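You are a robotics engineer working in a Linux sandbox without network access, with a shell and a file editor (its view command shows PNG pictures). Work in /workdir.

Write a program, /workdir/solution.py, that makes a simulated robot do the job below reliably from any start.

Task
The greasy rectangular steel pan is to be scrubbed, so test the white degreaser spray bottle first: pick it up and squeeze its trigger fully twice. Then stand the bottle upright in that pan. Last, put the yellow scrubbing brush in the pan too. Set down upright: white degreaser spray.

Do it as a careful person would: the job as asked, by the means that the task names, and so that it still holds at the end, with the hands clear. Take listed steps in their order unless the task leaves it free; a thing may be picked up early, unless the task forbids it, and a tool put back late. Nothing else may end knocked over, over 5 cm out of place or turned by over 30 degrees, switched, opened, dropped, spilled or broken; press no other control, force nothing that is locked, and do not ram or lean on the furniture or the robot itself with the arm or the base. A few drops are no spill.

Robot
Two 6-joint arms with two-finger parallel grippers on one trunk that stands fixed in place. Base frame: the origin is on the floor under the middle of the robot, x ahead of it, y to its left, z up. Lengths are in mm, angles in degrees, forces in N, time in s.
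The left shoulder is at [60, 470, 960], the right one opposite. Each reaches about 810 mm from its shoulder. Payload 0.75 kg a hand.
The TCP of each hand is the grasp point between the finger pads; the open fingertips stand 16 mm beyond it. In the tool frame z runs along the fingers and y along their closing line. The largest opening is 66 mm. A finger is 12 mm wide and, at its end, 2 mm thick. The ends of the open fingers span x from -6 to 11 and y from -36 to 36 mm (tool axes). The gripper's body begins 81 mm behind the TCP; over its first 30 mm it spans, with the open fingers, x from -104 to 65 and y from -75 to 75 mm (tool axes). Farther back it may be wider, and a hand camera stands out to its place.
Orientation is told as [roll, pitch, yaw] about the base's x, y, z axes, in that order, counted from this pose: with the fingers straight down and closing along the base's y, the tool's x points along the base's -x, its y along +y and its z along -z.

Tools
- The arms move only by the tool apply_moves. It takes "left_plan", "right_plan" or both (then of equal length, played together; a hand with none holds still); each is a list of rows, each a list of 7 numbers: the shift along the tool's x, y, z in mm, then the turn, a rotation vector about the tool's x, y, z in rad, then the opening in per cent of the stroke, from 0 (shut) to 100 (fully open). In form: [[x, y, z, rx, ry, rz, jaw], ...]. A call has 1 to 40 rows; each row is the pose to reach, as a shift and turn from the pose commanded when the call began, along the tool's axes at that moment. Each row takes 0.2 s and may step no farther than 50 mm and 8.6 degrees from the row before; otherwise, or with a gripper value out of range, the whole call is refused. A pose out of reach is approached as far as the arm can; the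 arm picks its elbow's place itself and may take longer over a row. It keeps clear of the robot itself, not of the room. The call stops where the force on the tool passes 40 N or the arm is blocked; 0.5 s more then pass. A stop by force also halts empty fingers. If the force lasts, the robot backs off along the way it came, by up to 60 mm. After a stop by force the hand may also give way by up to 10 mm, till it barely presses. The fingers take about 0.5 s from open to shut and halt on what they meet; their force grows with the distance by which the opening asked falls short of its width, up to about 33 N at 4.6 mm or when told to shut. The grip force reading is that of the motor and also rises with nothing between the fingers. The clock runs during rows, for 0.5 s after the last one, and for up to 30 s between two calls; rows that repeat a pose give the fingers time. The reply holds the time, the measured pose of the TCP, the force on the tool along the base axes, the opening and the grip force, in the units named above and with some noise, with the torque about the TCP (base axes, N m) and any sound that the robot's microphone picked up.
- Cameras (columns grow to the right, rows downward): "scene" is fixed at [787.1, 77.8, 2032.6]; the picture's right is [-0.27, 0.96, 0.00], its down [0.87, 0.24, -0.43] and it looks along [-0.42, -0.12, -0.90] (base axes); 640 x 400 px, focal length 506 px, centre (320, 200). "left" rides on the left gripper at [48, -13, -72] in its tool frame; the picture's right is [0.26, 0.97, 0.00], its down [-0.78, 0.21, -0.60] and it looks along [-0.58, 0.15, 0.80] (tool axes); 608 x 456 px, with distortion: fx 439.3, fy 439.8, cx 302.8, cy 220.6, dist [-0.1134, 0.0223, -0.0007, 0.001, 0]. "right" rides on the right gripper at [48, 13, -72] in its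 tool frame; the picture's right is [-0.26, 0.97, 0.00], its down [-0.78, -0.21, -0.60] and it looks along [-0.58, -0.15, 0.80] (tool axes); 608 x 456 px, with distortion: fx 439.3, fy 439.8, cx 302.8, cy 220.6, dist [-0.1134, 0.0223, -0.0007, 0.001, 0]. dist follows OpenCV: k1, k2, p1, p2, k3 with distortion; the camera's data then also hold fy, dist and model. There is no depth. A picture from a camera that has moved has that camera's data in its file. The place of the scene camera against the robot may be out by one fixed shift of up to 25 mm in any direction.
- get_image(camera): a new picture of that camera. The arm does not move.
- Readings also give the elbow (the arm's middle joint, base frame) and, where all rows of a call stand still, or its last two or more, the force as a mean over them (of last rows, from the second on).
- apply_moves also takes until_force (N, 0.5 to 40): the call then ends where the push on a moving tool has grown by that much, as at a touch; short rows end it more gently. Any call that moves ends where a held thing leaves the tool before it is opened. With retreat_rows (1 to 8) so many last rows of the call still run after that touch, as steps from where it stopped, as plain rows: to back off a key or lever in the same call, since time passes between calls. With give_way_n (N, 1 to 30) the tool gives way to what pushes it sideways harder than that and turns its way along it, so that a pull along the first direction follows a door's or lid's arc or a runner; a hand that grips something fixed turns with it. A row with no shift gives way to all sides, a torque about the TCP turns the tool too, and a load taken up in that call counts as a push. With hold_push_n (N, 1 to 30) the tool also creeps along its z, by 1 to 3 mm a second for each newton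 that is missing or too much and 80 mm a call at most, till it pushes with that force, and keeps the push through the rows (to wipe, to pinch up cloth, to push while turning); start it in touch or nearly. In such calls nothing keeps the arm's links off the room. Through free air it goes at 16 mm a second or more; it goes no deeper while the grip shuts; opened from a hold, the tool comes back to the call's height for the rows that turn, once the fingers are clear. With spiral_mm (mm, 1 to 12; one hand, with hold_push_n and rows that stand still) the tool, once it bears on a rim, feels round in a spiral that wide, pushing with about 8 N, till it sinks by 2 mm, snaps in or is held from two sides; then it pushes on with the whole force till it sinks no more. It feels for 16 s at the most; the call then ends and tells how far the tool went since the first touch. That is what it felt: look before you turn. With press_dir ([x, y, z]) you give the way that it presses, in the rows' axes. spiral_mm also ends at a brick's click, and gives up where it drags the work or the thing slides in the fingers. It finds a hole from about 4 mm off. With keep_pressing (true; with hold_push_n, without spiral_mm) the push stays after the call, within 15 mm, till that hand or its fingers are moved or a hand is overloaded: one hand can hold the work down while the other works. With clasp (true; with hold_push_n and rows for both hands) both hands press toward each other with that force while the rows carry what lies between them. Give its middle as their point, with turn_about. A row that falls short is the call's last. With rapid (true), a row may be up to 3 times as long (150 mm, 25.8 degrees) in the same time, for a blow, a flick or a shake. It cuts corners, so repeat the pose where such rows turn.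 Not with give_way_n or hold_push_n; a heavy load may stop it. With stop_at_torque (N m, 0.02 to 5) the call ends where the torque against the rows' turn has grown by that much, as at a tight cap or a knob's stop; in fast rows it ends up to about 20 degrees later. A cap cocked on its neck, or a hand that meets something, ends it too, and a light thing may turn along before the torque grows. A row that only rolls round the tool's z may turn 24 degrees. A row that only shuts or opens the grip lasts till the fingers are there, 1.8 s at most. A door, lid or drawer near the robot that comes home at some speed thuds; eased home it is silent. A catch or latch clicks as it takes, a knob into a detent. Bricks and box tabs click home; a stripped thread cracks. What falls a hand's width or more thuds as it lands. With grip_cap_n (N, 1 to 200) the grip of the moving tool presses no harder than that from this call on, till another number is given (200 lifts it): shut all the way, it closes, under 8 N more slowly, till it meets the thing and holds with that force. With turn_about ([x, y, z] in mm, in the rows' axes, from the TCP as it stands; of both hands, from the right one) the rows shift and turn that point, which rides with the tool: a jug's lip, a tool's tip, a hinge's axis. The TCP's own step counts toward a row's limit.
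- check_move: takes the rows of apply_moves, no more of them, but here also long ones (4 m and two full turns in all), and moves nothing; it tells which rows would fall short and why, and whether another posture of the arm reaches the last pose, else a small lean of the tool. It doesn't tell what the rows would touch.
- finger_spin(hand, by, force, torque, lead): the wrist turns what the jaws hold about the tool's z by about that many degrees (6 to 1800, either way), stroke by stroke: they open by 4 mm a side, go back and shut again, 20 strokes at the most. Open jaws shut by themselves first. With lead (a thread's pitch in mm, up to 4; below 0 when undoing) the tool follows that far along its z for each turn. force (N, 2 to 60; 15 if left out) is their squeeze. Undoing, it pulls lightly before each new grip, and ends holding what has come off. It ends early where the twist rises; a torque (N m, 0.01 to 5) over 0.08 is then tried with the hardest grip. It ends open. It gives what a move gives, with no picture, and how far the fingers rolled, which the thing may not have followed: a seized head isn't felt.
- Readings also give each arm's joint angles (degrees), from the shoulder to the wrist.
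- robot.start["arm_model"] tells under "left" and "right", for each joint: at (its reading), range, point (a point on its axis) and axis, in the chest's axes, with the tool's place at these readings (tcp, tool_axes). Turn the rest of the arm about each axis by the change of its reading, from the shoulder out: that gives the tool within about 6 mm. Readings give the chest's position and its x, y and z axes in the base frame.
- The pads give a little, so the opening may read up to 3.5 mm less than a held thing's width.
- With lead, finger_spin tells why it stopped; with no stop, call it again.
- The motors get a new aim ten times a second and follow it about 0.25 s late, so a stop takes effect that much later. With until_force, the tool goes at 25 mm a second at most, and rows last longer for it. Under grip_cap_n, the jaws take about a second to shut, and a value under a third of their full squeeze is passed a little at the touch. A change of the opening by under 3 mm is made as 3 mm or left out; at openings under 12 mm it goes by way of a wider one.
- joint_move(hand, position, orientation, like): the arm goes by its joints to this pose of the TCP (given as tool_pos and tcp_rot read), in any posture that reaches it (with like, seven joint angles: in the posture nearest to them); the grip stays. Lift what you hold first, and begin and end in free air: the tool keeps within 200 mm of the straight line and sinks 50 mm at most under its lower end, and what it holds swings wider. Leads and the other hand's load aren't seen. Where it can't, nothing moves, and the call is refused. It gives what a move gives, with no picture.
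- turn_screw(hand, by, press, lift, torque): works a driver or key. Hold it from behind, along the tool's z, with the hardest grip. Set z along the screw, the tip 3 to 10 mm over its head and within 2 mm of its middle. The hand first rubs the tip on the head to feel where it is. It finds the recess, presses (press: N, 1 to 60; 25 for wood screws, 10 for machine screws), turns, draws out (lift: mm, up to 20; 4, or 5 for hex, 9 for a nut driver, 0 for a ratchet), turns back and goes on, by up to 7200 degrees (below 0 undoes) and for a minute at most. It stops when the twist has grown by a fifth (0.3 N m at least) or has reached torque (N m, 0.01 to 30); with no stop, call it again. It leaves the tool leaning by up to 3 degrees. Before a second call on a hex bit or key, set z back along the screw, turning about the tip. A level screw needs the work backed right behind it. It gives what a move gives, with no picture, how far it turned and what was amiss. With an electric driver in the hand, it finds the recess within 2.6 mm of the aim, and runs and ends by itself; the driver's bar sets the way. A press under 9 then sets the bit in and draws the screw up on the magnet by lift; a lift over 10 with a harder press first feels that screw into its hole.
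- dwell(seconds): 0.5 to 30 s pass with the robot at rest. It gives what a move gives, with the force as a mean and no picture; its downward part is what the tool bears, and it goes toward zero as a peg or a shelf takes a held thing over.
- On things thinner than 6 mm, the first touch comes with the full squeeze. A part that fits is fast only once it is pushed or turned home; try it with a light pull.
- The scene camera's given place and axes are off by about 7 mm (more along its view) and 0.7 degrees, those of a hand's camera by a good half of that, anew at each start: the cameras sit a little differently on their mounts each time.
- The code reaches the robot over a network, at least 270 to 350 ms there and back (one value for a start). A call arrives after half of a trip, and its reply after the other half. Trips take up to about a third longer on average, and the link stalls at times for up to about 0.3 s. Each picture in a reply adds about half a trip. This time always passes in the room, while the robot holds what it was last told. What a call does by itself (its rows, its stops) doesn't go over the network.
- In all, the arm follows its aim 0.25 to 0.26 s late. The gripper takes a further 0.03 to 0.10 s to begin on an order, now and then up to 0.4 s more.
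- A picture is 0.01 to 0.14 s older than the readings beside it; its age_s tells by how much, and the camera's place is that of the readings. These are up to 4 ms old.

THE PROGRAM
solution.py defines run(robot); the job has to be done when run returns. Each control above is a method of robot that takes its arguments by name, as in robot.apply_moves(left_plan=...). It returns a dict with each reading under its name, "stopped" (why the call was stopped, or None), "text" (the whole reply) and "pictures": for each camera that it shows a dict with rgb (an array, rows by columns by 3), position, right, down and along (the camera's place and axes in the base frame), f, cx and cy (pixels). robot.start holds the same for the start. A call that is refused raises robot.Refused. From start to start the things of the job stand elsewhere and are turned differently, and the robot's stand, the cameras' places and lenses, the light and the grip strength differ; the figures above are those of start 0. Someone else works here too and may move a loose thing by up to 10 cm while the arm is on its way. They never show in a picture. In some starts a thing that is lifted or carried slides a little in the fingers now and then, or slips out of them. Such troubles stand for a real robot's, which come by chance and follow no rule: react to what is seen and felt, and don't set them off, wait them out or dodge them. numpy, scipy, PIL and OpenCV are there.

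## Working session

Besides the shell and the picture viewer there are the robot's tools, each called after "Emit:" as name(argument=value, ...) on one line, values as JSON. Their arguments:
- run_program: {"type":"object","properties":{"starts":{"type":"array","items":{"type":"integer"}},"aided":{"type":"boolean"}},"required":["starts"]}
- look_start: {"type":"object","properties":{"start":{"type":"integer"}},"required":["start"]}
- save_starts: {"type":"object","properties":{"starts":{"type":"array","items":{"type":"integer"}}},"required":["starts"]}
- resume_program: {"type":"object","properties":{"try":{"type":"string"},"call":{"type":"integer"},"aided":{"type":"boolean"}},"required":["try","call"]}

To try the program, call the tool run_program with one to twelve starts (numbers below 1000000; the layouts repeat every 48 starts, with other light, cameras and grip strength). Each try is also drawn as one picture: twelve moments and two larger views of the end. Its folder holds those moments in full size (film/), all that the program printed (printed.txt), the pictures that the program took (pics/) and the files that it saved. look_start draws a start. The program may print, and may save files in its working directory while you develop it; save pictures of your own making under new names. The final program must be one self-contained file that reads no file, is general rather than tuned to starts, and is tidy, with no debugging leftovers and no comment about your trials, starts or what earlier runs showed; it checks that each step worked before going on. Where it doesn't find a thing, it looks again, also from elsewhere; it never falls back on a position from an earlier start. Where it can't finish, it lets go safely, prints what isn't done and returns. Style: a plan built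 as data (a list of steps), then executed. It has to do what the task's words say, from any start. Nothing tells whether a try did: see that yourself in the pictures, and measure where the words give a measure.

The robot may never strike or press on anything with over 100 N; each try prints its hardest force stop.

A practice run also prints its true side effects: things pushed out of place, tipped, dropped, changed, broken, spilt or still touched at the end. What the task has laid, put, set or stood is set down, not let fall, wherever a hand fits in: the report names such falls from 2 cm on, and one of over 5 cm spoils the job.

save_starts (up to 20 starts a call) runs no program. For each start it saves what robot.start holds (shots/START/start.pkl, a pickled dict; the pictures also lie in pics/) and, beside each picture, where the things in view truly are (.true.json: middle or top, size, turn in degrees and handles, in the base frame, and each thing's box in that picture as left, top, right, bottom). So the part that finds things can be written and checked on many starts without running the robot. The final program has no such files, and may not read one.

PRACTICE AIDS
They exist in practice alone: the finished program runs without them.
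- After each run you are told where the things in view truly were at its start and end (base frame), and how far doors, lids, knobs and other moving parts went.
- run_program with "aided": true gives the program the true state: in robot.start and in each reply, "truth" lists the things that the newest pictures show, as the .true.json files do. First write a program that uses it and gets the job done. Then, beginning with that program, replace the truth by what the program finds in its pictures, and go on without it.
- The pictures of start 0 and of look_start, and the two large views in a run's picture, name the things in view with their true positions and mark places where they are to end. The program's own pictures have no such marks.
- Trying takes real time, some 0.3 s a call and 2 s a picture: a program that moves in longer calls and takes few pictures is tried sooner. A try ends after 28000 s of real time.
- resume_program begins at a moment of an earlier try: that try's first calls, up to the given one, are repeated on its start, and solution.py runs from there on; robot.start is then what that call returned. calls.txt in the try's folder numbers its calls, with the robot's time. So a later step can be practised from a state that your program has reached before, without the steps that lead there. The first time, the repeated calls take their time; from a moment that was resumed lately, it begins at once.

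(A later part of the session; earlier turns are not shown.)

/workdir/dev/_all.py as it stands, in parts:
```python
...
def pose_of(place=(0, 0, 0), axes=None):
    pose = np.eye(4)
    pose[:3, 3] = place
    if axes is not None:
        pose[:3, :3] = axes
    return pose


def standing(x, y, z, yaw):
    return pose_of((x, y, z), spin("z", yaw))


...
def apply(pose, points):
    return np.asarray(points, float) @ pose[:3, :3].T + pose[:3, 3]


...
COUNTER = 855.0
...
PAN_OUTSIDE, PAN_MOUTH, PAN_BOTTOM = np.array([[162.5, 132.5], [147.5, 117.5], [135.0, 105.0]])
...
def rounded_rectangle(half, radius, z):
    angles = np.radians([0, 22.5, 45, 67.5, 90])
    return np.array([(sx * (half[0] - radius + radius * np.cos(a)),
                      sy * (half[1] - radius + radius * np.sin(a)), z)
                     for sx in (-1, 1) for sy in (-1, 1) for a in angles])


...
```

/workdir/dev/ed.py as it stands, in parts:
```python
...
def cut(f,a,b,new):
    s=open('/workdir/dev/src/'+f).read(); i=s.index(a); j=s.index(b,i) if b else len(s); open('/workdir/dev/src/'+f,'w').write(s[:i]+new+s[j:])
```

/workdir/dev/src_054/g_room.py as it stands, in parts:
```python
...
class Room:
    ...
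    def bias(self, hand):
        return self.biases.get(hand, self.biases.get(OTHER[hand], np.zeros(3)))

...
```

```bash
cd /workdir; for s in 6043 7001 7014 7019 7042; do echo "== $s"; grep -v "bottle sc\|brush sc\|brushlook\|heard: click" runs/045_start$s/log.txt | sed -n '/pick up the brush/,$p' | cut -c1-170 | awk '!seen[substr($0,index($0,"]")+8)]++' | head -24; done
```

```text
== 6043
pick up the brush
   [111 t255] pick right brush bearing 180 dip 60
   [114 t260] #41 survey bottle [362. 123. 859.] 117 err [ -6.1 -12.8] brush [ 359. -401.  855.] -119 err [ -4.7 -17.3] pan [413.  76. 855.] 65 err [ -5.4 -13.4]
   [127 t284] INJECT drop
   [128 t284] TEXT apply_moves ['heard: thud']
  setback: the brush slipped out of the right hand
   [134 t296] #48 survey bottle [362. 123. 859.] 117 err [ -6.2 -12.8] brush MISSING pan [413.  76. 855.] 65 err [ -5.4 -13.5]
find the pan, the bottle and the brush
   [135 t296] #49 survey bottle [362. 123. 859.] 118 err [ -6.3 -12.8] brush MISSING pan [413.  76. 855.] 65 err [ -5.4 -13.4]
   [162 t360] #56 survey bottle [362. 123. 859.] 118 err [ -6.3 -12.8] brush MISSING pan [413.  76. 855.] 65 err [ -5.4 -13.5]
  setback: not seen: brush
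   [191 t426] #65 survey bottle [362. 123. 859.] 118 err [ -6.3 -12.9] brush MISSING pan [413.  76. 855.] 65 err [ -5.4 -13.4]
   [193 t426] #67 survey bottle [362. 123. 859.] 118 err [ -6.3 -12.9] brush MISSING pan [413.  76. 855.] 65 err [ -5.3 -13.4]
   [220 t492] #74 survey bottle [362. 123. 859.] 118 err [ -6.4 -12.9] brush MISSING pan [413.  76. 855.] 65 err [ -5.4 -13.5]
   [222 t492] #76 survey bottle [362. 123. 859.] 118 err [ -6.4 -12.9] brush MISSING pan [413.  76. 855.] 65 err [ -5.4 -13.4]
   [250 t557] #84 survey bottle [362. 123. 859.] 118 err [ -6.4 -12.8] brush MISSING pan [413.  76. 855.] 65 err [ -5.4 -13.4]
   [278 t623] #92 survey bottle [362. 123. 859.] 118 err [ -6.4 -13. ] brush MISSING pan [413.  76. 855.] 65 err [ -5.4 -13.4]
   [307 t688] #101 survey bottle [362. 123. 859.] 118 err [ -6.3 -12.9] brush MISSING pan [413.  76. 855.] 65 err [ -5.4 -13.4]
   [308 t688] #102 survey bottle [362. 123. 859.] 118 err [ -6.4 -12.9] brush MISSING pan [413.  76. 855.] 65 err [ -5.4 -13.4]
   [309 t688] #103 survey bottle [362. 123. 859.] 118 err [ -6.4 -13. ] brush MISSING pan [413.  76. 855.] 65 err [ -5.4 -13.4]
   [336 t754] #110 survey bottle [362. 123. 859.] 118 err [ -6.4 -12.9] brush MISSING pan [413.  76. 855.] 65 err [ -5.3 -13.4]
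   [338 t754] #112 survey bottle [362. 123. 859.] 118 err [ -6.4 -12.8] brush MISSING pan [413.  76. 855.] 65 err [ -5.4 -13.4]
   [366 t820] #120 survey bottle [362. 123. 859.] 118 err [ -6.4 -12.9] brush MISSING pan [413.  76. 855.] 65 err [ -5.4 -13.5]
Not done: find the pan, the bottle and the brush; pick up the brush; put the brush in the pan; take the hands clear and look the work over
== 7001
pick up the brush
   [118 t241] pick left brush bearing 0 dip 74
   [118 t241] route left 2 legs
   [125 t251] #41 survey bottle [452. 267. 859.] 79 err [ 3.5 10.3] brush [334.   9. 855.] -64 err [1.  8.7] pan [436. 364. 855.] 83 err [ 5.3 11. ]
   [137 t274] INJECT drop
   [138 t274] TEXT apply_moves ['heard: thud']
  setback: the brush slipped out of the left hand
   [148 t291] #47 survey bottle [452. 267. 859.] 78 err [ 3.6 10.3] brush [336.   9. 855.] -63 err [0.6 9.2] pan [436. 364. 855.] 83 err [ 5.4 11.1]
   [155 t302] #48 survey bottle [452. 267. 859.] 78 err [ 3.5 10.4] brush [336.   9. 855.] -63 err [0.6 9.2] pan [436. 364. 855.] 83 err [ 5.3 11.1]
   [169 t324] picked left brush open 21.1 grip [-6.6  0.8 66.7] bias [ -3.  -14.8   3.7] true [337.   0. 992.] yaw -62 tilt 0
put the brush in the pan
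   [173 t341] carried to [ 445.9  419.6 1001.4] yaw 8 err 4.0 open 21.1 q [10. -8. 99. -5. 70. 19.]
   [174 t341] #57 survey bottle [452. 267. 859.] 77 err [ 4.1 10.3] pan [436. 364. 855.] 83 err [ 5.3 11.1]
   [174 t341] over pan sc 0.96 seen 0.11 bias [ -3.  -14.8   3.7] believed [ 71.4  -3.6 142.7] true [ 445.  422. 1000.] yaw 6 tilt 1 inpan [-70.2   5.5 145. ]
   [190 t368] touch -3.9 xy [ 1.9 -0.1] open 21.1 true [444. 421. 859.] yaw 6 tilt 0 inpan [-69.1   4.6   4. ]
take the hands clear and look the work over
   [198 t383] #60 survey bottle [452. 267. 859.] 77 err [ 3.7 10.4] brush [454. 437. 859.] 1 err [10.4 16.2] pan [436. 364. 855.] 83 err [ 5.4 11.1]
The job is done.
END calls 198 pics 60 t 382.6 cpu 32
== 7014
pick up the brush
   [209 t436] pick right brush bearing 0 dip 74
   [213 t443] #78 survey bottle [542. -67. 859.] 66 err [-13.8 -24.3] brush [ 382. -283.  855.] -32 err [-15.  -26.1] pan [457. -53. 855.] -1 err [-12.5 -24.3]
   [225 t468] INJECT drop
   [226 t468] TEXT apply_moves ['heard: thud']
  setback: the brush slipped out of the right hand
   [233 t481] #84 survey bottle [542. -67. 859.] 66 err [-13.9 -24.2] brush [ 306. -310.  855.] -33 err [-16.6 -24.5] pan [458. -53. 855.] -1 err [-12.5 -24.3]
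   [238 t490] #85 survey bottle [542. -67. 859.] 66 err [-13.9 -24.1] brush [ 306. -310.  855.] -33 err [-16.6 -24.5] pan [458. -53. 855.] -1 err [-12.4 -24.3]
   [253 t514] picked right brush open 21.9 grip [-3.4 -0.9 70.1] bias [21.6 24.1  1.2] true [ 323. -284.  991.] yaw -31 tilt 1
put the brush in the pan
   [257 t528] carried to [ 419.8  -13.9 1020.7] yaw 106 err 0.7 open 21.9 q [ 45.  25.  56.  19.  75. -62.]
   [258 t528] #95 survey bottle [542. -67. 859.] 66 err [-13.9 -24.2] pan [458. -53. 855.] -1 err [-12.4 -24.3]
   [258 t528] over pan sc 0.73 seen 0.47 bias [14.5 25.8  1.2] believed [-52.5  12.9 164.4] true [ 413.  -23. 1002.] yaw 109 tilt 19 inpan [-57.   6. 147.]
   [275 t560] touch -7.7 xy [0.7 1.6] open 21.9 true [404. -26. 859.] yaw 106 tilt 0 inpan [-66.   3.   4.]
take the hands clear and look the work over
   [280 t572] route right 2 legs
   [285 t579] #98 survey bottle [542. -67. 859.] 66 err [-13.9 -24.2] brush [393. -56. 859.] 105 err [-12.1 -26. ] pan [458. -53. 855.] -1 err [-12.4 -24.3]
The job is done.
END calls 285 pics 98 t 579.0 cpu 59
== 7019
pick up the brush
   [112 t237] pick right brush bearing 0 dip 60
   [115 t244] #41 survey bottle [425. 119. 859.] 106 err [20.8 26.4] brush [ 391. -201.  855.] 87 err [20. 20.] pan [500. 176. 855.] 27 err [18.9 24.5]
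   [127 t268] INJECT drop
   [128 t268] TEXT apply_moves ['heard: thud, thud, thud, thud']
  setback: the brush slipped out of the right hand
   [134 t280] #47 survey bottle [425. 119. 859.] 106 err [20.8 26.4] brush MISSING pan [500. 175. 855.] 27 err [19.  24.5]
find the pan, the bottle and the brush
   [135 t280] #48 survey bottle [425. 119. 859.] 106 err [20.8 26.4] brush MISSING pan [500. 175. 855.] 27 err [18.9 24.5]
  setback: not seen: brush
   [279 t629] #92 survey bottle [425. 119. 859.] 106 err [20.8 26.4] brush MISSING pan [500. 175. 855.] 27 err [19.  24.4]
   [307 t699] #100 survey bottle [425. 119. 859.] 106 err [20.8 26.4] brush MISSING pan [500. 175. 855.] 27 err [19.  24.5]
   [337 t769] #110 survey bottle [425. 119. 859.] 106 err [20.8 26.4] brush MISSING pan [500. 175. 855.] 27 err [18.9 24.5]
   [338 t769] #111 survey bottle [425. 119. 859.] 106 err [20.8 26.4] brush MISSING pan [500. 175. 855.] 27 err [19.  24.4]
Not done: find the pan, the bottle and the brush; pick up the brush; put the brush in the pan; take the hands clear and look the work over
END calls 366 pics 119 t 837.9 cpu 299
== 7042
pick up the brush
   [124 t257] pick right brush bearing 0 dip 88
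   [127 t264] #44 survey bottle [384. 114. 859.] 75 err [ 19.3 -12. ] brush [ 443. -269.  855.] 83 err [ 20.1 -19.2] pan [406. 206. 855.] 83 err [ 20.8 -11.8]
  setback: the brush has moved
   [137 t280] #48 survey bottle [384. 114. 859.] 75 err [ 19.2 -12. ] brush [ 432. -210.  855.] 83 err [ 20.  -16.8] pan [406. 206. 855.] 83 err [ 20.8 -11.8]
   [137 t280] pick right brush bearing 0 dip 74
   [141 t287] #49 survey bottle [384. 114. 859.] 75 err [ 19.2 -11.9] brush [ 432. -210.  855.] 84 err [ 19.9 -16.9] pan [406. 206. 855.] 83 err [ 20.8 -11.8]
   [153 t310] INJECT drop
   [154 t310] TEXT apply_moves ['heard: thud']
  setback: the brush slipped out of the right hand
   [161 t323] #55 survey bottle [384. 114. 859.] 75 err [ 19.2 -12. ] brush MISSING pan [406. 206. 855.] 83 err [ 20.8 -11.8]
find the pan, the bottle and the brush
   [162 t323] #56 survey bottle [384. 114. 859.] 75 err [ 19.3 -11.9] brush MISSING pan [406. 206. 855.] 83 err [ 20.8 -11.8]
   [189 t390] #63 survey bottle [384. 114. 859.] 75 err [ 19.2 -11.9] brush MISSING pan [406. 206. 855.] 83 err [ 20.8 -11.8]
  setback: not seen: brush
   [190 t390] #64 survey bottle [384. 114. 859.] 75 err [ 19.3 -11.9] brush MISSING pan [406. 206. 855.] 83 err [ 20.8 -11.7]
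   [248 t524] #82 survey bottle [384. 114. 859.] 75 err [ 19.2 -11.9] brush MISSING pan [406. 206. 855.] 83 err [ 20.8 -11.7]
   [277 t592] #91 survey bottle [384. 114. 859.] 75 err [ 19.2 -12. ] brush [ 571. -243.  855.] 84 err [32.6 -6.6] pan [406. 206. 855.] 83 err [ 20.8 -11.8]
   [277 t592] pick right brush bearing 0 dip 60
  setback: the right hand's camera doesn't see the brush
   [290 t621] #97 survey bottle [384. 114. 859.] 75 err [ 19.3 -11.9] brush [ 571. -243.  855.] 84 err [32.6 -6.6] pan [406. 206. 855.] 83 err [ 20.8 -11.7]
   [294 t629] #98 survey bottle [384. 114. 859.] 75 err [ 19.2 -11.9] brush [ 571. -243.  855.] 84 err [32.6 -6.6] pan [406. 206. 855.] 83 err [ 20.8 -11.8]
   [300 t645] #101 survey bottle [384. 114. 859.] 75 err [ 19.3 -12. ] brush [ 571. -243.  855.] 84 err [32.6 -6.6] pan [406. 206. 855.] 83 err [ 20.8 -11.8]
   [305 t654] #102 survey bottle [384. 114. 859.] 75 err [ 19.2 -11.9] brush [ 567. -273.  855.] 84 err [ 29.5 -37.2] pan [406. 206. 855.] 83 err [ 20.8 -11.7]
```

```bash
cd /workdir/dev; ls; ls src; cat mk.sh; grep -n "unseen" -r src; wc -l src/*
```

```text
_all.py
base.txt
bg
brushfit.py
col3.pkl
collar.pkl
common.py
dbg.py
ed.py
ex1.py
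ex10.py
ex11.py
ex12.py
ex13.py
ex14.py
ex2.py
ex3.py
ex4.py
ex5.py
ex6.py
ex7.py
ex8.py
ex9.py
exlib.py
exp_a.py
exp_ab.py
fingerfit.py
h.png
h1.png
h2.png
harness.py
kin.py
ld.py
lean.pkl
lib0.py
lint.py
m0.png
m1.png
m2.png
m3.png
mk.sh
mkcollar.py
mkover.py
mkres.py
mkset.py
montage.py
new.txt
over.pkl
p4_0.pkl
p4_1.pkl
pulls.pkl
rect.py
rp.py
s0.txt
s1.txt
scene_err.npy
sets.pkl
shapefit.py
sheet.py
sim.py
sim_a.txt
sim_b.txt
src
src_036
src_040
src_042
src_043
src_047
src_053
src_054
st.py
t1.py
t10.py
t11.py
t12.py
t2.py
t3.py
t4.py
t5.py
t6.py
t7.py
t8.py
t9.py
t_bias.py
t_c.py
t_close.py
t_col.py
t_col2.py
t_col3.py
t_col4.py
t_drag.py
t_first.py
t_force.py
t_hand.py
t_lean.py
t_lean2.py
t_look.py
t_mv.py
t_over.py
t_over2.py
t_p2.py
t_p3.py
t_p4.py
t_p5.py
t_p6.py
t_pivot.py
t_plan.py
t_pull.py
t_r.py
t_scene.py
t_sight.py
t_sl.py
t_slide.py
t_top.py
t_trig.py
t_yaw.py
x1.py
x2.py
x3.py
x4.py
x5.py
a_geom.py
b_kin.py
c_shapes.py
d_vision.py
e_space.py
f_robot.py
g_room.py
h_plans.py
i_skills.py
j_job.py
#!/bin/bash
cd /workdir/dev; if [ "$1" = final ]; then cat src/*.py > ../solution.py; else cat src/*.py harness.py > ../solution.py; fi; python -c "import ast;ast.parse(open('/workdir/solution.py').read())"
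src/i_skills.py:39:                  (Obstacles(self.room.unseen(arm.hand)), 0.5)]
src/d_vision.py:152:    def search(self, look, poses, reach, stride, unseen=0.25):
src/d_vision.py:155:        What is out of view counts as much as `unseen`."""
src/d_vision.py:163:            maps.append(np.where(telling > 0, cv2.blur(worth, (stride + 1, stride + 1)), unseen))
src/d_vision.py:165:        maps = [np.pad(m[::stride, ::stride], rim, constant_values=unseen if i < DIRECTIONS else 0.7)
src/h_plans.py:119:        self.unseen = Obstacles(room.unseen(hand))
src/h_plans.py:148:        doubt = min(self.unseen.gap(cloud, tool) for tool in tools)
src/h_plans.py:163:        return cost + min(over(-self.unseen.gap(CLOUD[name], shifted(pose, LIFT * UP)), -10, 15), 8)
src/g_room.py:54:    def unseen(self, hand):
   118 src/a_geom.py
    99 src/b_kin.py
   104 src/c_shapes.py
   389 src/d_vision.py
   204 src/e_space.py
   203 src/f_robot.py
   166 src/g_room.py
   455 src/h_plans.py
   344 src/i_skills.py
   215 src/j_job.py
  2297 total
```

```bash
cd /workdir/dev; cat src/g_room.py
```

```text
# ---------------------------------------------------------------- what is where

FINDERS = {"pan": find_pan, "bottle": find_bottle, "brush": find_brush}
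GOOD_SCORE = 0.5
MOVED = 25.0        # a thing seen this far from where it was has been moved
LEVEL_ERROR = 34.0  # a hand's readings put the counter no farther than this from its height
COUNTER_SOLID = [((150, -1000, COUNTER - 200), (1200, 1000, COUNTER), 0)]


def offset(name, pose, other):
    """How far a thing's middle in one pose lies from that in another."""
    return apply(pose, LOOK[name].middle) - apply(other, LOOK[name].middle)


class Room:
    """The things' poses in the scene camera's frame, and how each hand's readings are off against it."""

    def __init__(self, rig):
        self.rig, self.poses = rig, {}
        self.camera_error = None
        self.biases = {}
        self.seen_by_hand = set()       # things that only a hand's camera could find

    def bias(self, hand):
        return self.biases.get(hand, self.biases.get(OTHER[hand], np.zeros(3)))

    def scene_pose(self, name):
        arm = self.rig.holding(name)
        return shifted(arm.load_pose, -self.bias(arm.hand)) if arm else self.poses.get(name)

    def pose(self, name, hand):
        """A thing's pose by one hand's readings."""
        return shifted(self.scene_pose(name), self.bias(hand))

    def over_pan(self, point, half):
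        """Whether a point is within a rectangle round the pan's middle."""
        return "pan" in self.poses and (np.abs(apply(inverse(self.poses["pan"]), point)[:2]) < half).all()

    def in_pan(self, name):
        return name in self.poses and self.over_pan(self.poses[name][:3, 3], PAN_BOTTOM - 15)

    def solids(self, hand, without=()):
        """The counter, the things and the other arm by one hand's readings, as a list of (solid, pose)."""
        arm, other = self.rig.arms[hand], self.rig.arms[OTHER[hand]]
        solids = [(SOLID[name], self.scene_pose(name)) for name in SOLID
                  if name not in without and name != arm.held and self.scene_pose(name) is not None]
        if "counter" not in without:
            solids.append((COUNTER_SOLID, np.eye(4)))
        if "arm" not in without:
            solids += [(solid, shifted(pose, -self.bias(other.hand)))
                       for solid, pose in arm_solids(other.hand, other.posture, other.opening)]
        return [(solid, shifted(pose, self.bias(hand))) for solid, pose in solids]

    def unseen(self, hand):
        """Where other things may stand: tall ones beyond the pan and along the wall, low ones at the back and side."""
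        pan = self.poses.get("pan", standing(400, 100, COUNTER, 0))
        (x, y), back = pan[:2, 3], max(apply(pan, rounded_rectangle(PAN_OUTSIDE, 30, 0))[:, 0].max(), 550)
        boxes = [((800, -1000, COUNTER), (1200, 1000, 1700), 0),
                 ((back + 130, y - 140, COUNTER), (1200, y + 100, COUNTER + 130), 100),
                 ((max(x + 170, 560), -1000, COUNTER), (1200, 1000, COUNTER + 50), 0),
                 ((420, -1000, COUNTER), (1200, y - 630, COUNTER + 50), 0)]
        return [(boxes, pose_of(self.bias(hand)))]

    def overview(self, picture=None):
        """The scene camera's view, without what the arms hide."""
        picture = picture or self.rig.picture("scene")
        view = View(picture, shifted(View.camera_of(picture), -(self.camera_error or 0.0) * UP))
        for arm in self.rig.arms.values():
            for solid, pose in arm_solids(arm.hand, arm.posture, arm.opening):
                view.hide([corners_of(*box) for box in solid], shifted(pose, -self.bias(arm.hand)),
                          3 if arm.hand in self.biases else 8)
        return view

    def survey(self, view=None):
        """Looks where the things that are not in a hand stand now; gives those that show well."""
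        view, shown = view or self.overview(), []
        for name in ("bottle", "brush"):
            if self.rig.holding(name):
                view.hide(LOOK[name].parts, self.scene_pose(name), 4)
        for name in FINDERS:
            if not self.rig.holding(name):
                shown += [name] * self.locate(view, name)
                if name == "bottle" and name in self.poses:
                    view.hide(BOTTLE.parts, self.poses[name], 2)
        return shown

    def locate(self, view, name):
        """Looks for a thing at its last place and then all over; one that has left that place is forgotten."""
        still = None
        if name in self.poses:
            still = view.fit(LOOK[name], self.poses[name], np.array([6, 6, 3, 0.3, 0.3, 3]), (4, 3, 3))
            if still.score > 0.72 and still.seen > 0.5:
                if still.seen > 0.8:
                    self.note(view, name, still.pose)
                return True
        found = FINDERS[name](view)
        if found and found.score > GOOD_SCORE and found.seen > 0.4 and (not still or found.worth > still.worth + 0.08):
            if name == "pan" and self.camera_error is None and found.score > 0.8 and found.seen > 0.8:
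                self.camera_error = found.pose[2, 3] - COUNTER
                view.camera = shifted(view.camera, -self.camera_error * UP)
                found.pose = shifted(found.pose, -self.camera_error * UP)
            self.note(view, name, found.pose)
            return True
        if still and still.seen > 0.4 and still.score < 0.7 * GOOD_SCORE and name not in self.seen_by_hand:
            del self.poses[name]
        return False

    def note(self, view, name, pose):
        """Takes down a fitted pose, slid along the line of sight until it stands on the counter or in the pan."""
        middle, yaw = apply(pose, LOOK[name].middle), yaw_of(pose)
        level = COUNTER + (PAN_FLOOR if name != "pan" and self.over_pan(middle, PAN_BOTTOM) else 0)
        middle = view.at_height(view.project(middle), level + LOOK[name].middle[2])
        if name in self.poses:      # from afar, a thing's two ends are easily mistaken for each other
            before = self.poses[name]
            if name == "pan":
                yaw += 180 * round((yaw_of(before) - yaw) / 180)
            elif np.hypot(*(middle - before[:3, 3])[:2]) < 40 and abs(wrap(yaw - yaw_of(before))) > 35:
                yaw = yaw_of(before)
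        self.poses[name] = standing(middle[0], middle[1], level, yaw)

    def missing(self):
        return [name for name in SOLID if self.scene_pose(name) is None]

    def look_out(self, arm):
        """Searches with a hand's camera for what the scene camera doesn't show."""
        view = arm.look()
        for name in self.missing():
            found = find_from_afar(view, LOOK[name])
            if found and found.score > 0.68:
                x, y, _ = apply(found.pose, LOOK[name].middle) - self.bias(arm.hand)
                self.poses[name] = standing(x, y, COUNTER, yaw_of(found.pose))
                self.seen_by_hand.add(name)

    def sight(self, arm, name, expected, slack, all_round):
        """A thing's pose by a hand's camera, or None where it is not about where it is expected."""
        view = arm.look()
        found = likely(find_about(view, LOOK[name], expected, slack))
        if all_round or slack > MOVED and not found:
            other = likely(surest(find_near(view, LOOK[name], expected, range(turn - 24, turn + 25, 12), slack)
                                  for turn in range(60, 360, 60)))
            if other and not (found and found.worth > other.worth - 0.03):
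                found = other
        if found and (self.rig.holding(name) or abs(found.pose[2, 3] - COUNTER) < LEVEL_ERROR):
            return found.pose
        return None

    def note_bias(self, hand, name, seen):
        """Takes down how a hand's readings are off, from the pose in which its camera sees a thing."""
        if name not in self.seen_by_hand or self.rig.holding(name):
            self.biases[hand] = offset(name, seen, self.scene_pose(name))

    def check_over_pan(self, arm):
        """Corrects a hand's bias by how what it holds stands to the pan in the scene camera's picture."""
        name, view = arm.held, self.overview()
        expected = self.scene_pose(name)
        poses = [expected @ standing(0, 0, 0, yaw) for yaw in (-14, 0, 14)]
        held = best_of(view.fit(LOOK[name], pose, np.array([15, 15, 3, 3, 3, 5]), (5, 3, 3))
                       for reach in (14, 28) for pose in likeliest(view, LOOK[name], poses, reach, 1, 3))
        self.survey(view)
        if "pan" not in self.poses:
            raise Setback("the pan is no longer seen")
        if held and held.beats(0.62):
            self.biases[arm.hand] = self.bias(arm.hand) + (expected - held.pose)[:3, 3] * (1, 1, 0)
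        return held
```

```bash
cd /workdir/dev; python - <<'E'
from ed import *
cut('g_room.py','        pan = self.poses.get("pan", standing(400, 100, COUNTER, 0))','        return [(boxes, pose_of(self.bias(hand)))]','''        boxes = [((800, -1000, COUNTER), (1200, 1000, 1700), 0)]
        if "pan" in self.poses:
            pan = self.poses["pan"]
            (x, y), back = pan[:2, 3], max(apply(pan, rounded_rectangle(PAN_OUTSIDE, 30, 0))[:, 0].max(), 550)
            boxes += [((back + 130, y - 140, COUNTER), (1200, y + 100, COUNTER + 130), 100),
                      ((max(x + 170, 560), -1000, COUNTER), (1200, 1000, COUNTER + 50), 0),
                      ((420, -1000, COUNTER), (1200, y - 630, COUNTER + 50), 0)]
''')
E
sed -n 50,70p src/g_room.py; python lint.py | grep -v shadows; diff -r src src_054
```

```text
            solids += [(solid, shifted(pose, -self.bias(other.hand)))
                       for solid, pose in arm_solids(other.hand, other.posture, other.opening)]
        return [(solid, shifted(pose, self.bias(hand))) for solid, pose in solids]

    def unseen(self, hand):
        """Where other things may stand: tall ones beyond the pan and along the wall, low ones at the back and side."""
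        boxes = [((800, -1000, COUNTER), (1200, 1000, 1700), 0)]
        if "pan" in self.poses:
            pan = self.poses["pan"]
            (x, y), back = pan[:2, 3], max(apply(pan, rounded_rectangle(PAN_OUTSIDE, 30, 0))[:, 0].max(), 550)
            boxes += [((back + 130, y - 140, COUNTER), (1200, y + 100, COUNTER + 130), 100),
                      ((max(x + 170, 560), -1000, COUNTER), (1200, 1000, COUNTER + 50), 0),
                      ((420, -1000, COUNTER), (1200, y - 630, COUNTER + 50), 0)]
        return [(boxes, pose_of(self.bias(hand)))]

    def overview(self, picture=None):
        """The scene camera's view, without what the arms hide."""
        picture = picture or self.rig.picture("scene")
        view = View(picture, shifted(View.camera_of(picture), -(self.camera_error or 0.0) * UP))
        for arm in self.rig.arms.values():
            for solid, pose in arm_solids(arm.hand, arm.posture, arm.opening):
unused in anywhere {'pose'}
once []
long [] lines 2298
diff -r src/g_room.py src_054/g_room.py
56,62c56,61
<         boxes = [((800, -1000, COUNTER), (1200, 1000, 1700), 0)]
<         if "pan" in self.poses:
<             pan = self.poses["pan"]
<             (x, y), back = pan[:2, 3], max(apply(pan, rounded_rectangle(PAN_OUTSIDE, 30, 0))[:, 0].max(), 550)
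<             boxes += [((back + 130, y - 140, COUNTER), (1200, y + 100, COUNTER + 130), 100),
<                       ((max(x + 170, 560), -1000, COUNTER), (1200, 1000, COUNTER + 50), 0),
<                       ((420, -1000, COUNTER), (1200, y - 630, COUNTER + 50), 0)]
---
>         pan = self.poses.get("pan", standing(400, 100, COUNTER, 0))
>         (x, y), back = pan[:2, 3], max(apply(pan, rounded_rectangle(PAN_OUTSIDE, 30, 0))[:, 0].max(), 550)
>         boxes = [((800, -1000, COUNTER), (1200, 1000, 1700), 0),
>                  ((back + 130, y - 140, COUNTER), (1200, y + 100, COUNTER + 130), 100),
>                  ((max(x + 170, 560), -1000, COUNTER), (1200, 1000, COUNTER + 50), 0),
>                  ((420, -1000, COUNTER), (1200, y - 630, COUNTER + 50), 0)]
```

```bash
cd /workdir/dev; cat src/i_skills.py src/j_job.py
```

```text
# ---------------------------------------------------------------- skills

HELD_WIDTH = {"bottle": (27.0, 42.0), "brush": (19.0, 33.0)}
EASE_OFF = {"bottle": 0.0, "brush": 4.0}       # the hand aims this much higher, so as not to press when it opens
MOST_SLIDE = 14.0               # a bottle that has slid farther leaves no room for the other hand
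DOUBTFUL = 20.0                 # a thing found so far off may have been moved while the hand was hiding it
LOOKOUTS = [np.array([waist, -25.0, elbow, 0, 120, 0]) for waist, elbow in ((45, 64), (20, 78), (60, 88))]


def upright(pose, about):
    """The pose without its tilt, turned about a point of the thing."""
    return turned(pose, righting(pose[:3, 2]), apply(pose, about))


def check_unmoved(name, pose, before):
    if pose is None or np.linalg.norm(offset(name, pose, before)) > MOVED:
        raise Setback(f"the {name} has been moved")


def pulled_fully(width, angle, aslant):
    """Judges a pull by the width of collar and trigger together, and by the trigger's angle in a picture.

    The collar alone is under 37 mm wide; the two measure less in fingers that stand aslant to them."""
    most = {TRIGGER_STOP: 53.7, None: 52.2}.get(angle, 51.3 - 0.3 * max(aslant, 0))
    return 37 < width < most and (angle is None or angle > 14)


class Skills:
    def __init__(self, rig, room):
        self.rig, self.room = rig, room

    # -- getting about

    def route(self, arm, goal):
        """The legs of a way to a posture, or None; the bottle stays upright on it."""
        if goal is None:
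            return None
        fields = [(Obstacles(self.room.solids(arm.hand) + [(TRUNK_SOLID, np.eye(4))]), 1.0),
                  (Obstacles(self.room.unseen(arm.hand)), 0.5)]
        return free_route(arm.hand, arm.posture, goal, fields, arm.cloud, arm.held == "bottle", 32 if arm.held else 50)

    def way_down(self, arm, pose):
        """The tool's poses from above a place for the held thing down to it."""
        goal = pose @ arm.grip
        if not self.room.over_pan(pose[:3, 3] - self.room.bias(arm.hand), PAN_BOTTOM):
            return [in_reach(arm.hand, arm.held, shifted(goal, LIFT * UP), 6), in_reach(arm.hand, arm.held, goal)]
        above = over_rim(arm.hand, arm.held, goal)
        return [short_of(arm.hand, above) if arm.held == "bottle" else above, above, in_reach(arm.hand, arm.held, goal)]

    def can_carry(self, arm, pose):
        return self.route(arm, easiest_posture(arm.hand, pose @ arm.grip)) is not None

    def can_put(self, arm, pose):
        first, *further = self.way_down(arm, pose)
        legs = self.route(arm, easiest_posture(arm.hand, first))
        path = legs and arm.path_through(further, legs[-1][-1])
        return path is not None and distance(forward(arm.hand, path[-1])[0], further[-1]) < 12

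    def legs_to(self, arm, goal):
        legs = self.route(arm, goal)
        if legs is None:
            raise Setback(f"the {arm.hand} arm finds no free way")
        return legs

    def withdraw(self, arm):
        """Opens an empty hand and takes it back out the way it went in; low down, the fingers open only narrowly."""
        way = [pose for pose in arm.way_out
               if distance(pose, arm.way_out[-1]) < distance(arm.pose, arm.way_out[-1]) + 12]
        arm.way_out = way[1:]       # what is left to try if this is stopped
        if arm.jaw < 100:
            arm.set_jaw(NARROW_OPENING if arm.pose[2, 3] < COUNTER + OVER_RIM else FULL_OPENING, 3)
        while way and arm.path_through(way) is None:
            way.pop()
        if way:
            arm.move(*way, pace=12)
        arm.way_out = []
        if arm.jaw < 100:
            arm.set_jaw(FULL_OPENING)

    def travel(self, arm, goal):
        """Takes an empty hand to a posture."""
        self.withdraw(arm)
        if goal is None or np.abs(goal - arm.posture).max() > 3:
            for leg in self.legs_to(arm, goal):
                arm.swing(leg[-1])

    def park(self):
        """Takes the empty hands out to the sides, the one that is farther out first."""
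        empty = [arm for arm in self.rig.arms.values() if not arm.held]
        for arm in empty:
            self.withdraw(arm)
        for arm in sorted(empty, key=lambda a: -SIDE[a.hand] * a.pose[1, 3]):
            self.travel(arm, PARKED)

    def search_about(self):
        """Looks from several sides with the empty hands' cameras until no thing is missing."""
        for arm in self.rig.arms.values():
            for posture in LOOKOUTS:
                if self.room.missing() and not arm.held:
                    self.travel(arm, posture)
                    self.room.look_out(arm)
            self.park()

    @staticmethod
    def measure_slide(arm):
        """Notes how the bottle has slid in the fingers, down or toward the palm."""
        view = arm.look(past_fingers=False)
        slide = bottle_slide(view, arm.pose @ inverse(arm.fresh))
        if slide is not None and distance(shifted(arm.fresh, -slide), arm.grip) > 5:
            arm.grip = shifted(arm.fresh, -slide)

    @staticmethod
    def measure_pivot(arm):
        """Notes how the brush has turned in the fingers; gives whether it has."""
        pose = pivoted_brush(arm.look(), arm.pose, arm.grip)
        if pose is not None:
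            arm.grip = inverse(pose) @ arm.pose
        return pose is not None

    def keep_height(self, arm):
        """Looks how the load sits in the fingers, and lifts it by as much as it has sunk."""
        grip, height = arm.grip, arm.load_height
        (self.measure_slide if arm.held == "bottle" else self.measure_pivot)(arm)
        if arm.load_height < height - 3:
            arm.move(shifted(arm.pose, (height - arm.load_height) * UP), pace=10)
        if angle_between(grip, arm.grip) > 10:
            raise Setback(f"the {arm.held} has turned in the fingers")

    def carry(self, arm, goal):
        """Takes a laden hand to a pose."""
        arm.goal, arm.way_out = goal, []
        for leg in self.legs_to(arm, easiest_posture(arm.hand, goal)):
            arm.follow(leg, 18)
        arm.settle(goal, 4, 12)
        self.keep_height(arm)

    # -- coming close to a thing

    def sight_again(self, arm, name, expected, slack, all_round=False):
        """The thing's pose by the hand's camera; it looks a second time, more widely, before giving up."""
        for more in (0, 12):
            pose = self.room.sight(arm, name, expected, slack + more, all_round)
            if pose is not None:
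                return pose
        raise Setback(f"the {arm.hand} hand's camera doesn't see the {name}")

    def face(self, arm, name, stage, all_round=False):
        """Finds a thing from about a stage of the way to it, lines up on it and looks again; gives its pose."""
        expected = self.room.pose(name, arm.hand)
        rough = shifted(expected, offset(name, self.sight_again(arm, name, expected, 60), expected))
        if (path := arm.path_through([rough @ stage])) is not None:
            arm.follow(path, 20)
        pose = self.sight_again(arm, name, rough, 20, all_round)
        check_unmoved(name, pose, rough)
        return pose

    def close_in(self, arm, name, first, stages):
        """From the first stage on to the last, each time by a new look at the thing; gives its pose."""
        pose = first
        if distance(arm.pose, pose @ stages[0]) > 8:
            arm.move(pose @ stages[0], pace=8)
            pose = self.sight_again(arm, name, pose, 10)
        for k, stage in enumerate(stages[1:], 1):
            check_unmoved(name, pose, first)
            arm.way_out = [pose @ earlier for earlier in stages[k - 1::-1]]
            arm.move(pose @ stage, pace=max(5.0, 14.0 - 3 * k))
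            pose = self.sight_again(arm, name, pose, 10)
        check_unmoved(name, pose, first)
        return pose

    # -- taking and setting down

    def come_up_to(self, arm, name, stage):
        """Brings an empty hand to the first stage before a standing thing; gives its pose by that hand's camera."""
        room, planned = self.room, self.room.poses[name]
        self.travel(arm, easiest_posture(arm.hand, room.pose(name, arm.hand) @ stage))
        room.survey()
        check_unmoved(name, room.poses.get(name), planned)
        pose, facing = self.face(arm, name, stage, all_round=True), arm.posture
        if np.linalg.norm(offset(name, pose, room.pose(name, arm.hand))) > DOUBTFUL:
            if name not in room.survey():
                self.travel(arm, PARKED)
                room.survey()
            check_unmoved(name, room.poses.get(name), planned)
        room.note_bias(arm.hand, name, pose)
        self.travel(arm, facing)
        if abs(wrap(yaw_of(pose) - yaw_of(planned))) > 36:
            room.poses[name] = standing(*room.poses[name][:3, 3], yaw_of(pose))
            raise Setback(f"the {name} is turned otherwise than it seemed")
        return pose

    def pick(self, arm, name, grip):
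        room, stages = self.room, APPROACH[name](grip)
        arm.goal = room.pose(name, arm.hand) @ grip
        pose = self.come_up_to(arm, name, stages[0])
        if name == "brush" and Planner(room, arm.hand).around(name).gap(HAND_CLOUD, pose @ grip) < 14:
            arm.set_jaw(NARROW_OPENING)
        pose = self.close_in(arm, name, pose, stages)
        if distance(arm.pose, pose @ grip) > 3:
            arm.move(pose @ grip, pace=5)
        room.note_bias(arm.hand, name, pose)
        arm.set_jaw(HELD_WIDTH[name][1], 1)
        arm.set_jaw(0, 3)
        if not HELD_WIDTH[name][0] < arm.opening < HELD_WIDTH[name][1]:
            raise Setback(f"the fingers missed the {name}")
        arm.grip = arm.fresh = inverse(upright(pose, grip[:3, 3])) @ arm.pose
        arm.held, arm.way_out = name, [shifted(arm.way_out[-1], 30 * UP)]
        high = room.in_pan(name) or name == "brush"
        del room.poses[name]
        self.keep_height(arm)
        arm.settle(over_rim(arm.hand, name, arm.pose) if high else shifted(arm.pose, LIFT * UP), 8, 10)
        self.keep_height(arm)

    def touch_down(self, arm, goal):
        """Lowers the load toward a pose of the tool until it sinks no more; gives how high above it that is."""
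        top, stalls = arm.pose, 0
        height = top[2, 3] - goal[2, 3]
        while stalls < 2:
            above = arm.pose[2, 3] - goal[2, 3]
            if above < -35:
                raise Setback(f"the {arm.held} meets no ground")
            step = 6.0 if stalls or above < 36 else min(22.0, above - 24)
            aim = blend(goal, top, max(above - step, 0) / height)
            arm.move(shifted(aim, min(above - step, 0) * UP), pace=8)
            stalls = stalls + 1 if above - (arm.pose[2, 3] - goal[2, 3]) < 0.35 * step else 0
        return arm.pose[2, 3] - goal[2, 3]

    def set_down(self, arm, pose):
        """From above a pose of the thing: lowers it till it stands, lets go and draws back; gives whether it could."""
        room, name, top = self.room, arm.held, arm.pose
        early = self.touch_down(arm, in_reach(arm.hand, name, pose @ arm.grip))
        if early > 45 or early > 15 and name == "brush" and self.measure_pivot(arm):
            arm.settle(top, 8, 10)
            return False
        rest = arm.load_pose
        level = pose[2, 3] - room.bias(arm.hand)[2]
        room.poses[name] = standing(*(rest[:2, 3] - room.bias(arm.hand)[:2]), level, yaw_of(rest))
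        arm.held, arm.goal, arm.way_out = None, None, [top] if name == "brush" else []
        arm.move(shifted(arm.pose, EASE_OFF[name] * UP))
        arm.set_jaw(HELD_WIDTH[name][1], 2)
        if name == "bottle":
            slide = arm.grip[2, 3] + early - WAIST
            if slide > MOST_SLIDE:
                arm.move(shifted(arm.pose, -slide * UP), pace=8)
            arm.way_out = waist_approach(arm.pose)[-2::-1]
        self.withdraw(arm)
        return True

    def free_spot(self, arm):
        """The handiest pose on the counter for a held thing, or None."""
        options = Planner(self.room, arm.hand).counter_options(arm)
        return next((pose for _, pose in options if self.can_put(arm, pose)), None)

    def put_on_counter(self, arm, pose):
        if pose is None:
            raise Setback(f"there is no free place on the counter for the {arm.held}")
        self.carry(arm, self.way_down(arm, pose)[0])
        if np.hypot(*(arm.load_pose - pose)[:2, 3]) > 2 * MOVED:
            raise Setback(f"the {arm.held} did not get to its place on the counter")
        if not self.set_down(arm, pose):
            raise Setback(f"the {arm.held} met something on its way down to the counter")

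    def turned_to_reach(self, arm, pose):
        """A pose of the bottle, turned about its axis where that spares the shoulder from drawing back."""
        planner = Planner(self.room, arm.hand)

        def cost(turn):
            other = pose @ standing(0, 0, 0, turn)
            hover = over_rim(arm.hand, "bottle", other @ arm.grip)
            path = arm.path_through([hover])
            miss = distance(forward(arm.hand, path[-1])[0], hover) if path else np.inf
            return over(miss, 3, 4) + abs(turn) / 8 + min(planner.putting("bottle", other, arm.grip), 50)

        return pose @ standing(0, 0, 0, min(sorted(range(-40, 41, 8), key=abs), key=cost))

    def line_up(self, arm, inside):
        """Brings the held thing over a pose in the pan's frame, by the scene camera; gives the pose that it is over."""
        room, name = self.room, arm.held
        for _ in range(3):
            room.check_over_pan(arm)
            pose = room.pose("pan", arm.hand) @ inside
            if name == "bottle":
                pose = self.turned_to_reach(arm, standing(*pose[:3, 3], yaw_of(arm.load_pose)))
            hover = over_rim(arm.hand, name, pose @ arm.grip)
            off = distance(arm.pose, hover)
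            if off > 2.5 * MOVED:
                raise Setback("the pan is not where it was")
            if off > 3:
                arm.settle(hover, 3, 10)
            if off < 10:
                break
        if distance(arm.pose, hover) > 16:
            raise Setback(f"the {name} did not get over its place in the pan")
        self.keep_height(arm)
        return pose

    def put_in_pan(self, arm, pose):
        """Sets the held thing down in the pan; a bottle that meets the rim is tried again nearer the middle."""
        inside = inverse(self.room.pose("pan", arm.hand)) @ pose
        self.carry(arm, self.way_down(arm, pose)[0])
        for _ in range(3 if arm.held == "bottle" else 1):
            if self.set_down(arm, self.line_up(arm, inside)):
                return
            inside[:2, 3] -= np.clip(inside[:2, 3], -22, 22)
        raise Setback(f"the {arm.held} met something on its way down into the pan")

    # -- the trigger

    def reach_for_trigger(self, arm, side):
        """Brings an empty hand up to the trigger of the bottle in the other hand; gives the bottle's pose."""
        stages = trigger_approach(side)[:-1]
        self.travel(arm, easiest_posture(arm.hand, self.room.pose("bottle", arm.hand) @ stages[0]))
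        pose = self.face(arm, "bottle", stages[0])
        self.room.note_bias(arm.hand, "bottle", pose)
        return self.close_in(arm, "bottle", pose, stages)

    def pull_trigger(self, arm, side, pose, lower):
        """Pinches trigger and collar, from the hand's last stage; gives whether the trigger has reached its stop.

        The shut fingers turn back a little, so that their friction draws a stiff trigger home."""
        *stages, seat = [shifted(stage, -lower * UP) for stage in (*trigger_approach(side), trigger_seat(side))]
        pose = self.close_in(arm, "bottle", pose, stages[-2:])
        arm.way_out = [pose @ stage for stage in stages[::-1]]
        arm.move(pose @ seat, pace=5)
        arm.set_jaw(0, 5)
        if (path := arm.path_through([arm.pose @ inverse(trigger_seat(side)) @ trigger_seat(side, 7)])) is not None:
            arm.follow(path, 5)
        angle, turn = trigger_pull(arm.look(), pose, side)
        way_out = [pose @ standing(0, 0, 0, turn) @ stage for stage in stages[::-1]]
        if arm.path_through(way_out[:3]) is not None:
            arm.way_out = way_out
        return pulled_fully(arm.opening, angle, side * turn)

    def release_trigger(self, arm, pose):
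        """Lets the trigger spring back and takes the hand back to its last stage; gives the bottle's new pose."""
        arm.set_jaw(FULL_OPENING, 3)
        arm.move(*arm.way_out[:2], pace=5)
        arm.way_out = arm.way_out[2:]
        pose, holder = self.sight_again(arm, "bottle", pose, 10), self.rig.other(arm)
        turn = yaw_of(inverse(self.room.pose("bottle", arm.hand)) @ pose)
        if abs(turn) > 10:      # the bottle has turned in the holding fingers
            holder.grip, holder.fresh = (standing(0, 0, 0, -turn) @ grip for grip in (holder.grip, holder.fresh))
        return pose

# ---------------------------------------------------------------- the job

class Job:
    """The steps' actions, and what has been achieved so far."""

    def __init__(self, robot):
        self.rig = Rig(robot)
        self.room = Room(self.rig)
        self.skills = Skills(self.rig, self.room)
        self.squeezes = 0
        self.bottle_taken = False
        self.bad_grip = False           # a stroke of the trigger has failed with the bottle held as it is
        self.brush_tries = 0            # how often the brush has been brought to a place since it was taken
        self.at_trigger = None          # while the free hand stands ready there: its side, and the pose that it sees
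        self.begun = self.looked_over = False

    def holds(self, name):
        return self.rig.holding(name) is not None

    def begin(self):
        if any(arm.mount is None for arm in self.rig.arms.values()):
            pictures = self.rig.robot.start["pictures"]
            for hand, arm in self.rig.arms.items():
                arm.calibrate(pictures[hand])
            self.room.survey(self.room.overview(pictures["scene"]))
        self.skills.park()
        self.room.poses.clear()
        self.begun = True

    def find_things(self):
        self.skills.park()
        self.room.survey()
        if self.room.missing():
            self.skills.search_about()
            self.room.survey()
        if self.room.missing():
            raise Setback("not seen: " + ", ".join(self.room.missing()))

    def take(self, hand, name, grip):
        if hand is None:
            raise Setback(f"no hand can reach the {name}")
        self.skills.travel(self.rig.arms[OTHER[hand]], PARKED)
        self.skills.pick(self.rig.arms[hand], name, grip)

    def take_bottle(self):
        poses = {hand: self.room.pose("bottle", hand) for hand in SIDE}
        _, hand, grip = Choices(self.room).bottle_grip(poses, self.squeezes < 2, 10 if self.bottle_taken else 0)
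        self.take(hand, "bottle", grip)
        self.bottle_taken = True

    def regrips_bottle(self, choices, arm, cost):
        """Stands the bottle on the counter, to be taken anew, if going on in this grip costs more."""
        if cost < choices.cost_anew(arm.lean):
            return False
        anew, pose = choices.bottle_stop(arm, self.squeezes < 2, partial(self.skills.can_put, arm))
        if cost < anew:
            return False
        self.skills.put_on_counter(arm, pose)
        return True

    def check_grip(self, holder):
        self.skills.measure_slide(holder)
        if holder.grip[2, 3] > WAIST + MOST_SLIDE:
            raise Setback("the bottle has slid in the fingers")

    def present_trigger(self):
        holder, choices = self.rig.holding("bottle"), Choices(self.room)
        cost, station, side = np.inf, None, None
        if not self.bad_grip and holder.grip[2, 3] <= WAIST + MOST_SLIDE:
            cost, station, side = choices.station(holder.hand, holder.lean, grip_bearing(holder.grip),
                                                  partial(self.skills.can_carry, holder))
        self.bad_grip = False
        if not self.regrips_bottle(choices, holder, cost):
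            self.skills.carry(holder, station @ holder.grip)
            self.check_grip(holder)
            self.at_trigger = side, self.skills.reach_for_trigger(self.rig.other(holder), side)

    def squeeze(self):
        holder = self.rig.holding("bottle")
        arm, self.bad_grip = self.rig.other(holder), True
        for lower in (0, 4):
            side, pose = self.at_trigger
            self.check_grip(holder)
            if Planner.crowding(grip_bearing(holder.grip), side) == np.inf:
                raise Setback("the trigger has turned too near the holding hand")
            full = self.skills.pull_trigger(arm, side, pose, lower)
            self.squeezes, self.bad_grip = self.squeezes + int(full), not full
            self.at_trigger = side, self.skills.release_trigger(arm, pose)
            if full:
                return
        raise Setback("the trigger does not go all the way")

    def stand_bottle(self):
        self.stand_back()
        if self.room.missing():
            return
        arm, choices = self.rig.holding("bottle"), Choices(self.room)
        self.skills.keep_height(arm)
        cost, pose = choices.with_brush_room(arm.hand, choices.planners[arm.hand].pan_options(arm),
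                                             partial(self.skills.can_put, arm))
        if not self.regrips_bottle(choices, arm, cost):
            self.skills.put_in_pan(arm, pose)
            self.stand_back()

    def take_brush(self):
        choices = Choices(self.room)
        _, hand, dip = choices.brush_way(*self.room.poses["bottle"][:2, 3])
        if hand is None:
            raise Setback("no hand can bring the brush into the pan")
        _, first, grip = choices.brush_fetch(hand, dip)
        self.take(first, "brush", grip)
        self.brush_tries = 0

    def lay_brush(self):
        """Lays the brush in the pan, or on the counter if it has to be taken anew for that."""
        arm = self.rig.holding("brush")
        end, dip = min(itertools.product((0, 180), HELD_DIPS), key=lambda g: angle_between(handle_grip(*g), arm.grip))
        _, pose, in_pan = Choices(self.room).brush_use(arm.hand, dip, self.room.poses["bottle"][:3, 3])
        self.brush_tries += 1
        if pose is None or self.brush_tries % 3 == 0:
            self.skills.put_on_counter(arm, self.skills.free_spot(arm))
        else:
            pose = pose @ handle_grip(0, dip) @ inverse(handle_grip(end, dip))
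            (self.skills.put_in_pan if in_pan else self.skills.put_on_counter)(arm, pose)

    def stand_back(self):
        """Takes the empty hands out of the way and looks how things stand."""
        self.at_trigger = None
        self.skills.park()
        self.room.survey()

    def look_over(self):
        self.stand_back()
        self.looked_over = bottle_stands(self) and self.room.in_pan("brush")

    def recover(self):
        for arm in self.rig.arms.values():
            if arm.goal is not None:
                arm.shunned, arm.goal = arm.shunned + [arm.goal], None
        self.stand_back()
        for name in self.room.seen_by_hand:
            if name == "pan" or not self.room.in_pan(name):
                self.room.poses.pop(name, None)

    def give_up(self):
        """Sets down what is held, where there is room or else where it is, and takes the hands clear."""
        for arm in self.rig.arms.values():
            for _ in range(3):
                if arm.held:
                    with reported():
                        self.skills.put_on_counter(arm, self.skills.free_spot(arm))
                    arm.shunned += [arm.goal] * (arm.goal is not None)
            if arm.held:
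                with reported():
                    self.skills.set_down(arm, Planner(self.room, arm.hand).spot_below(arm.load_pose))
        with reported():
            self.skills.park()


@dataclass(frozen=True)
class Step:
    words: str
    done: object        # tells from the job's state whether the step is behind it
    action: object


def bottle_stands(job):
    return job.squeezes >= 2 and job.room.in_pan("bottle")


PLAN = [
    Step("take the hands out of the view", lambda job: job.begun, Job.begin),
    Step("find the pan, the bottle and the brush", lambda job: not job.room.missing(), Job.find_things),
    Step("pick up the bottle", lambda job: job.holds("bottle") or bottle_stands(job), Job.take_bottle),
    Step("bring the free hand to the trigger", lambda job: job.at_trigger or job.squeezes >= 2, Job.present_trigger),
    Step("squeeze the trigger fully", lambda job: job.squeezes >= 1, Job.squeeze),
    Step("squeeze the trigger fully again", lambda job: job.squeezes >= 2, Job.squeeze),
    Step("stand the bottle upright in the pan", bottle_stands, Job.stand_bottle),
    Step("pick up the brush", lambda job: job.holds("brush") or job.room.in_pan("brush"), Job.take_brush),
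    Step("put the brush in the pan", lambda job: job.room.in_pan("brush"), Job.lay_brush),
    Step("take the hands clear and look the work over", lambda job: job.looked_over, Job.look_over),
]
MOST_ACTIONS, MOST_SETBACKS = 60, 12


@contextmanager
def reported(setbacks=None):
    """Prints whatever goes wrong, and adds it to a list; nothing may end the program with a thing in the air."""
    try:
        yield
    except Exception as setback:
        print(f"  setback: {setback if isinstance(setback, Setback) else repr(setback)}")
        if setbacks is not None:
            setbacks.append(setback)


def run(robot):
    job, setbacks = Job(robot), []
    for _ in range(MOST_ACTIONS):
        step = next((step for step in PLAN if not step.done(job)), None)
        if step is None or len(setbacks) > MOST_SETBACKS:
            break
        print(step.words)
        before = len(setbacks)
        with reported(setbacks):
            step.action(job)
        if len(setbacks) > before:
            with reported():
                job.recover()
    undone = [step.words for step in PLAN if not step.done(job)]
    if undone:
        job.give_up()
        print("Not done:", "; ".join(undone))
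    else:
        print("The job is done.")
```

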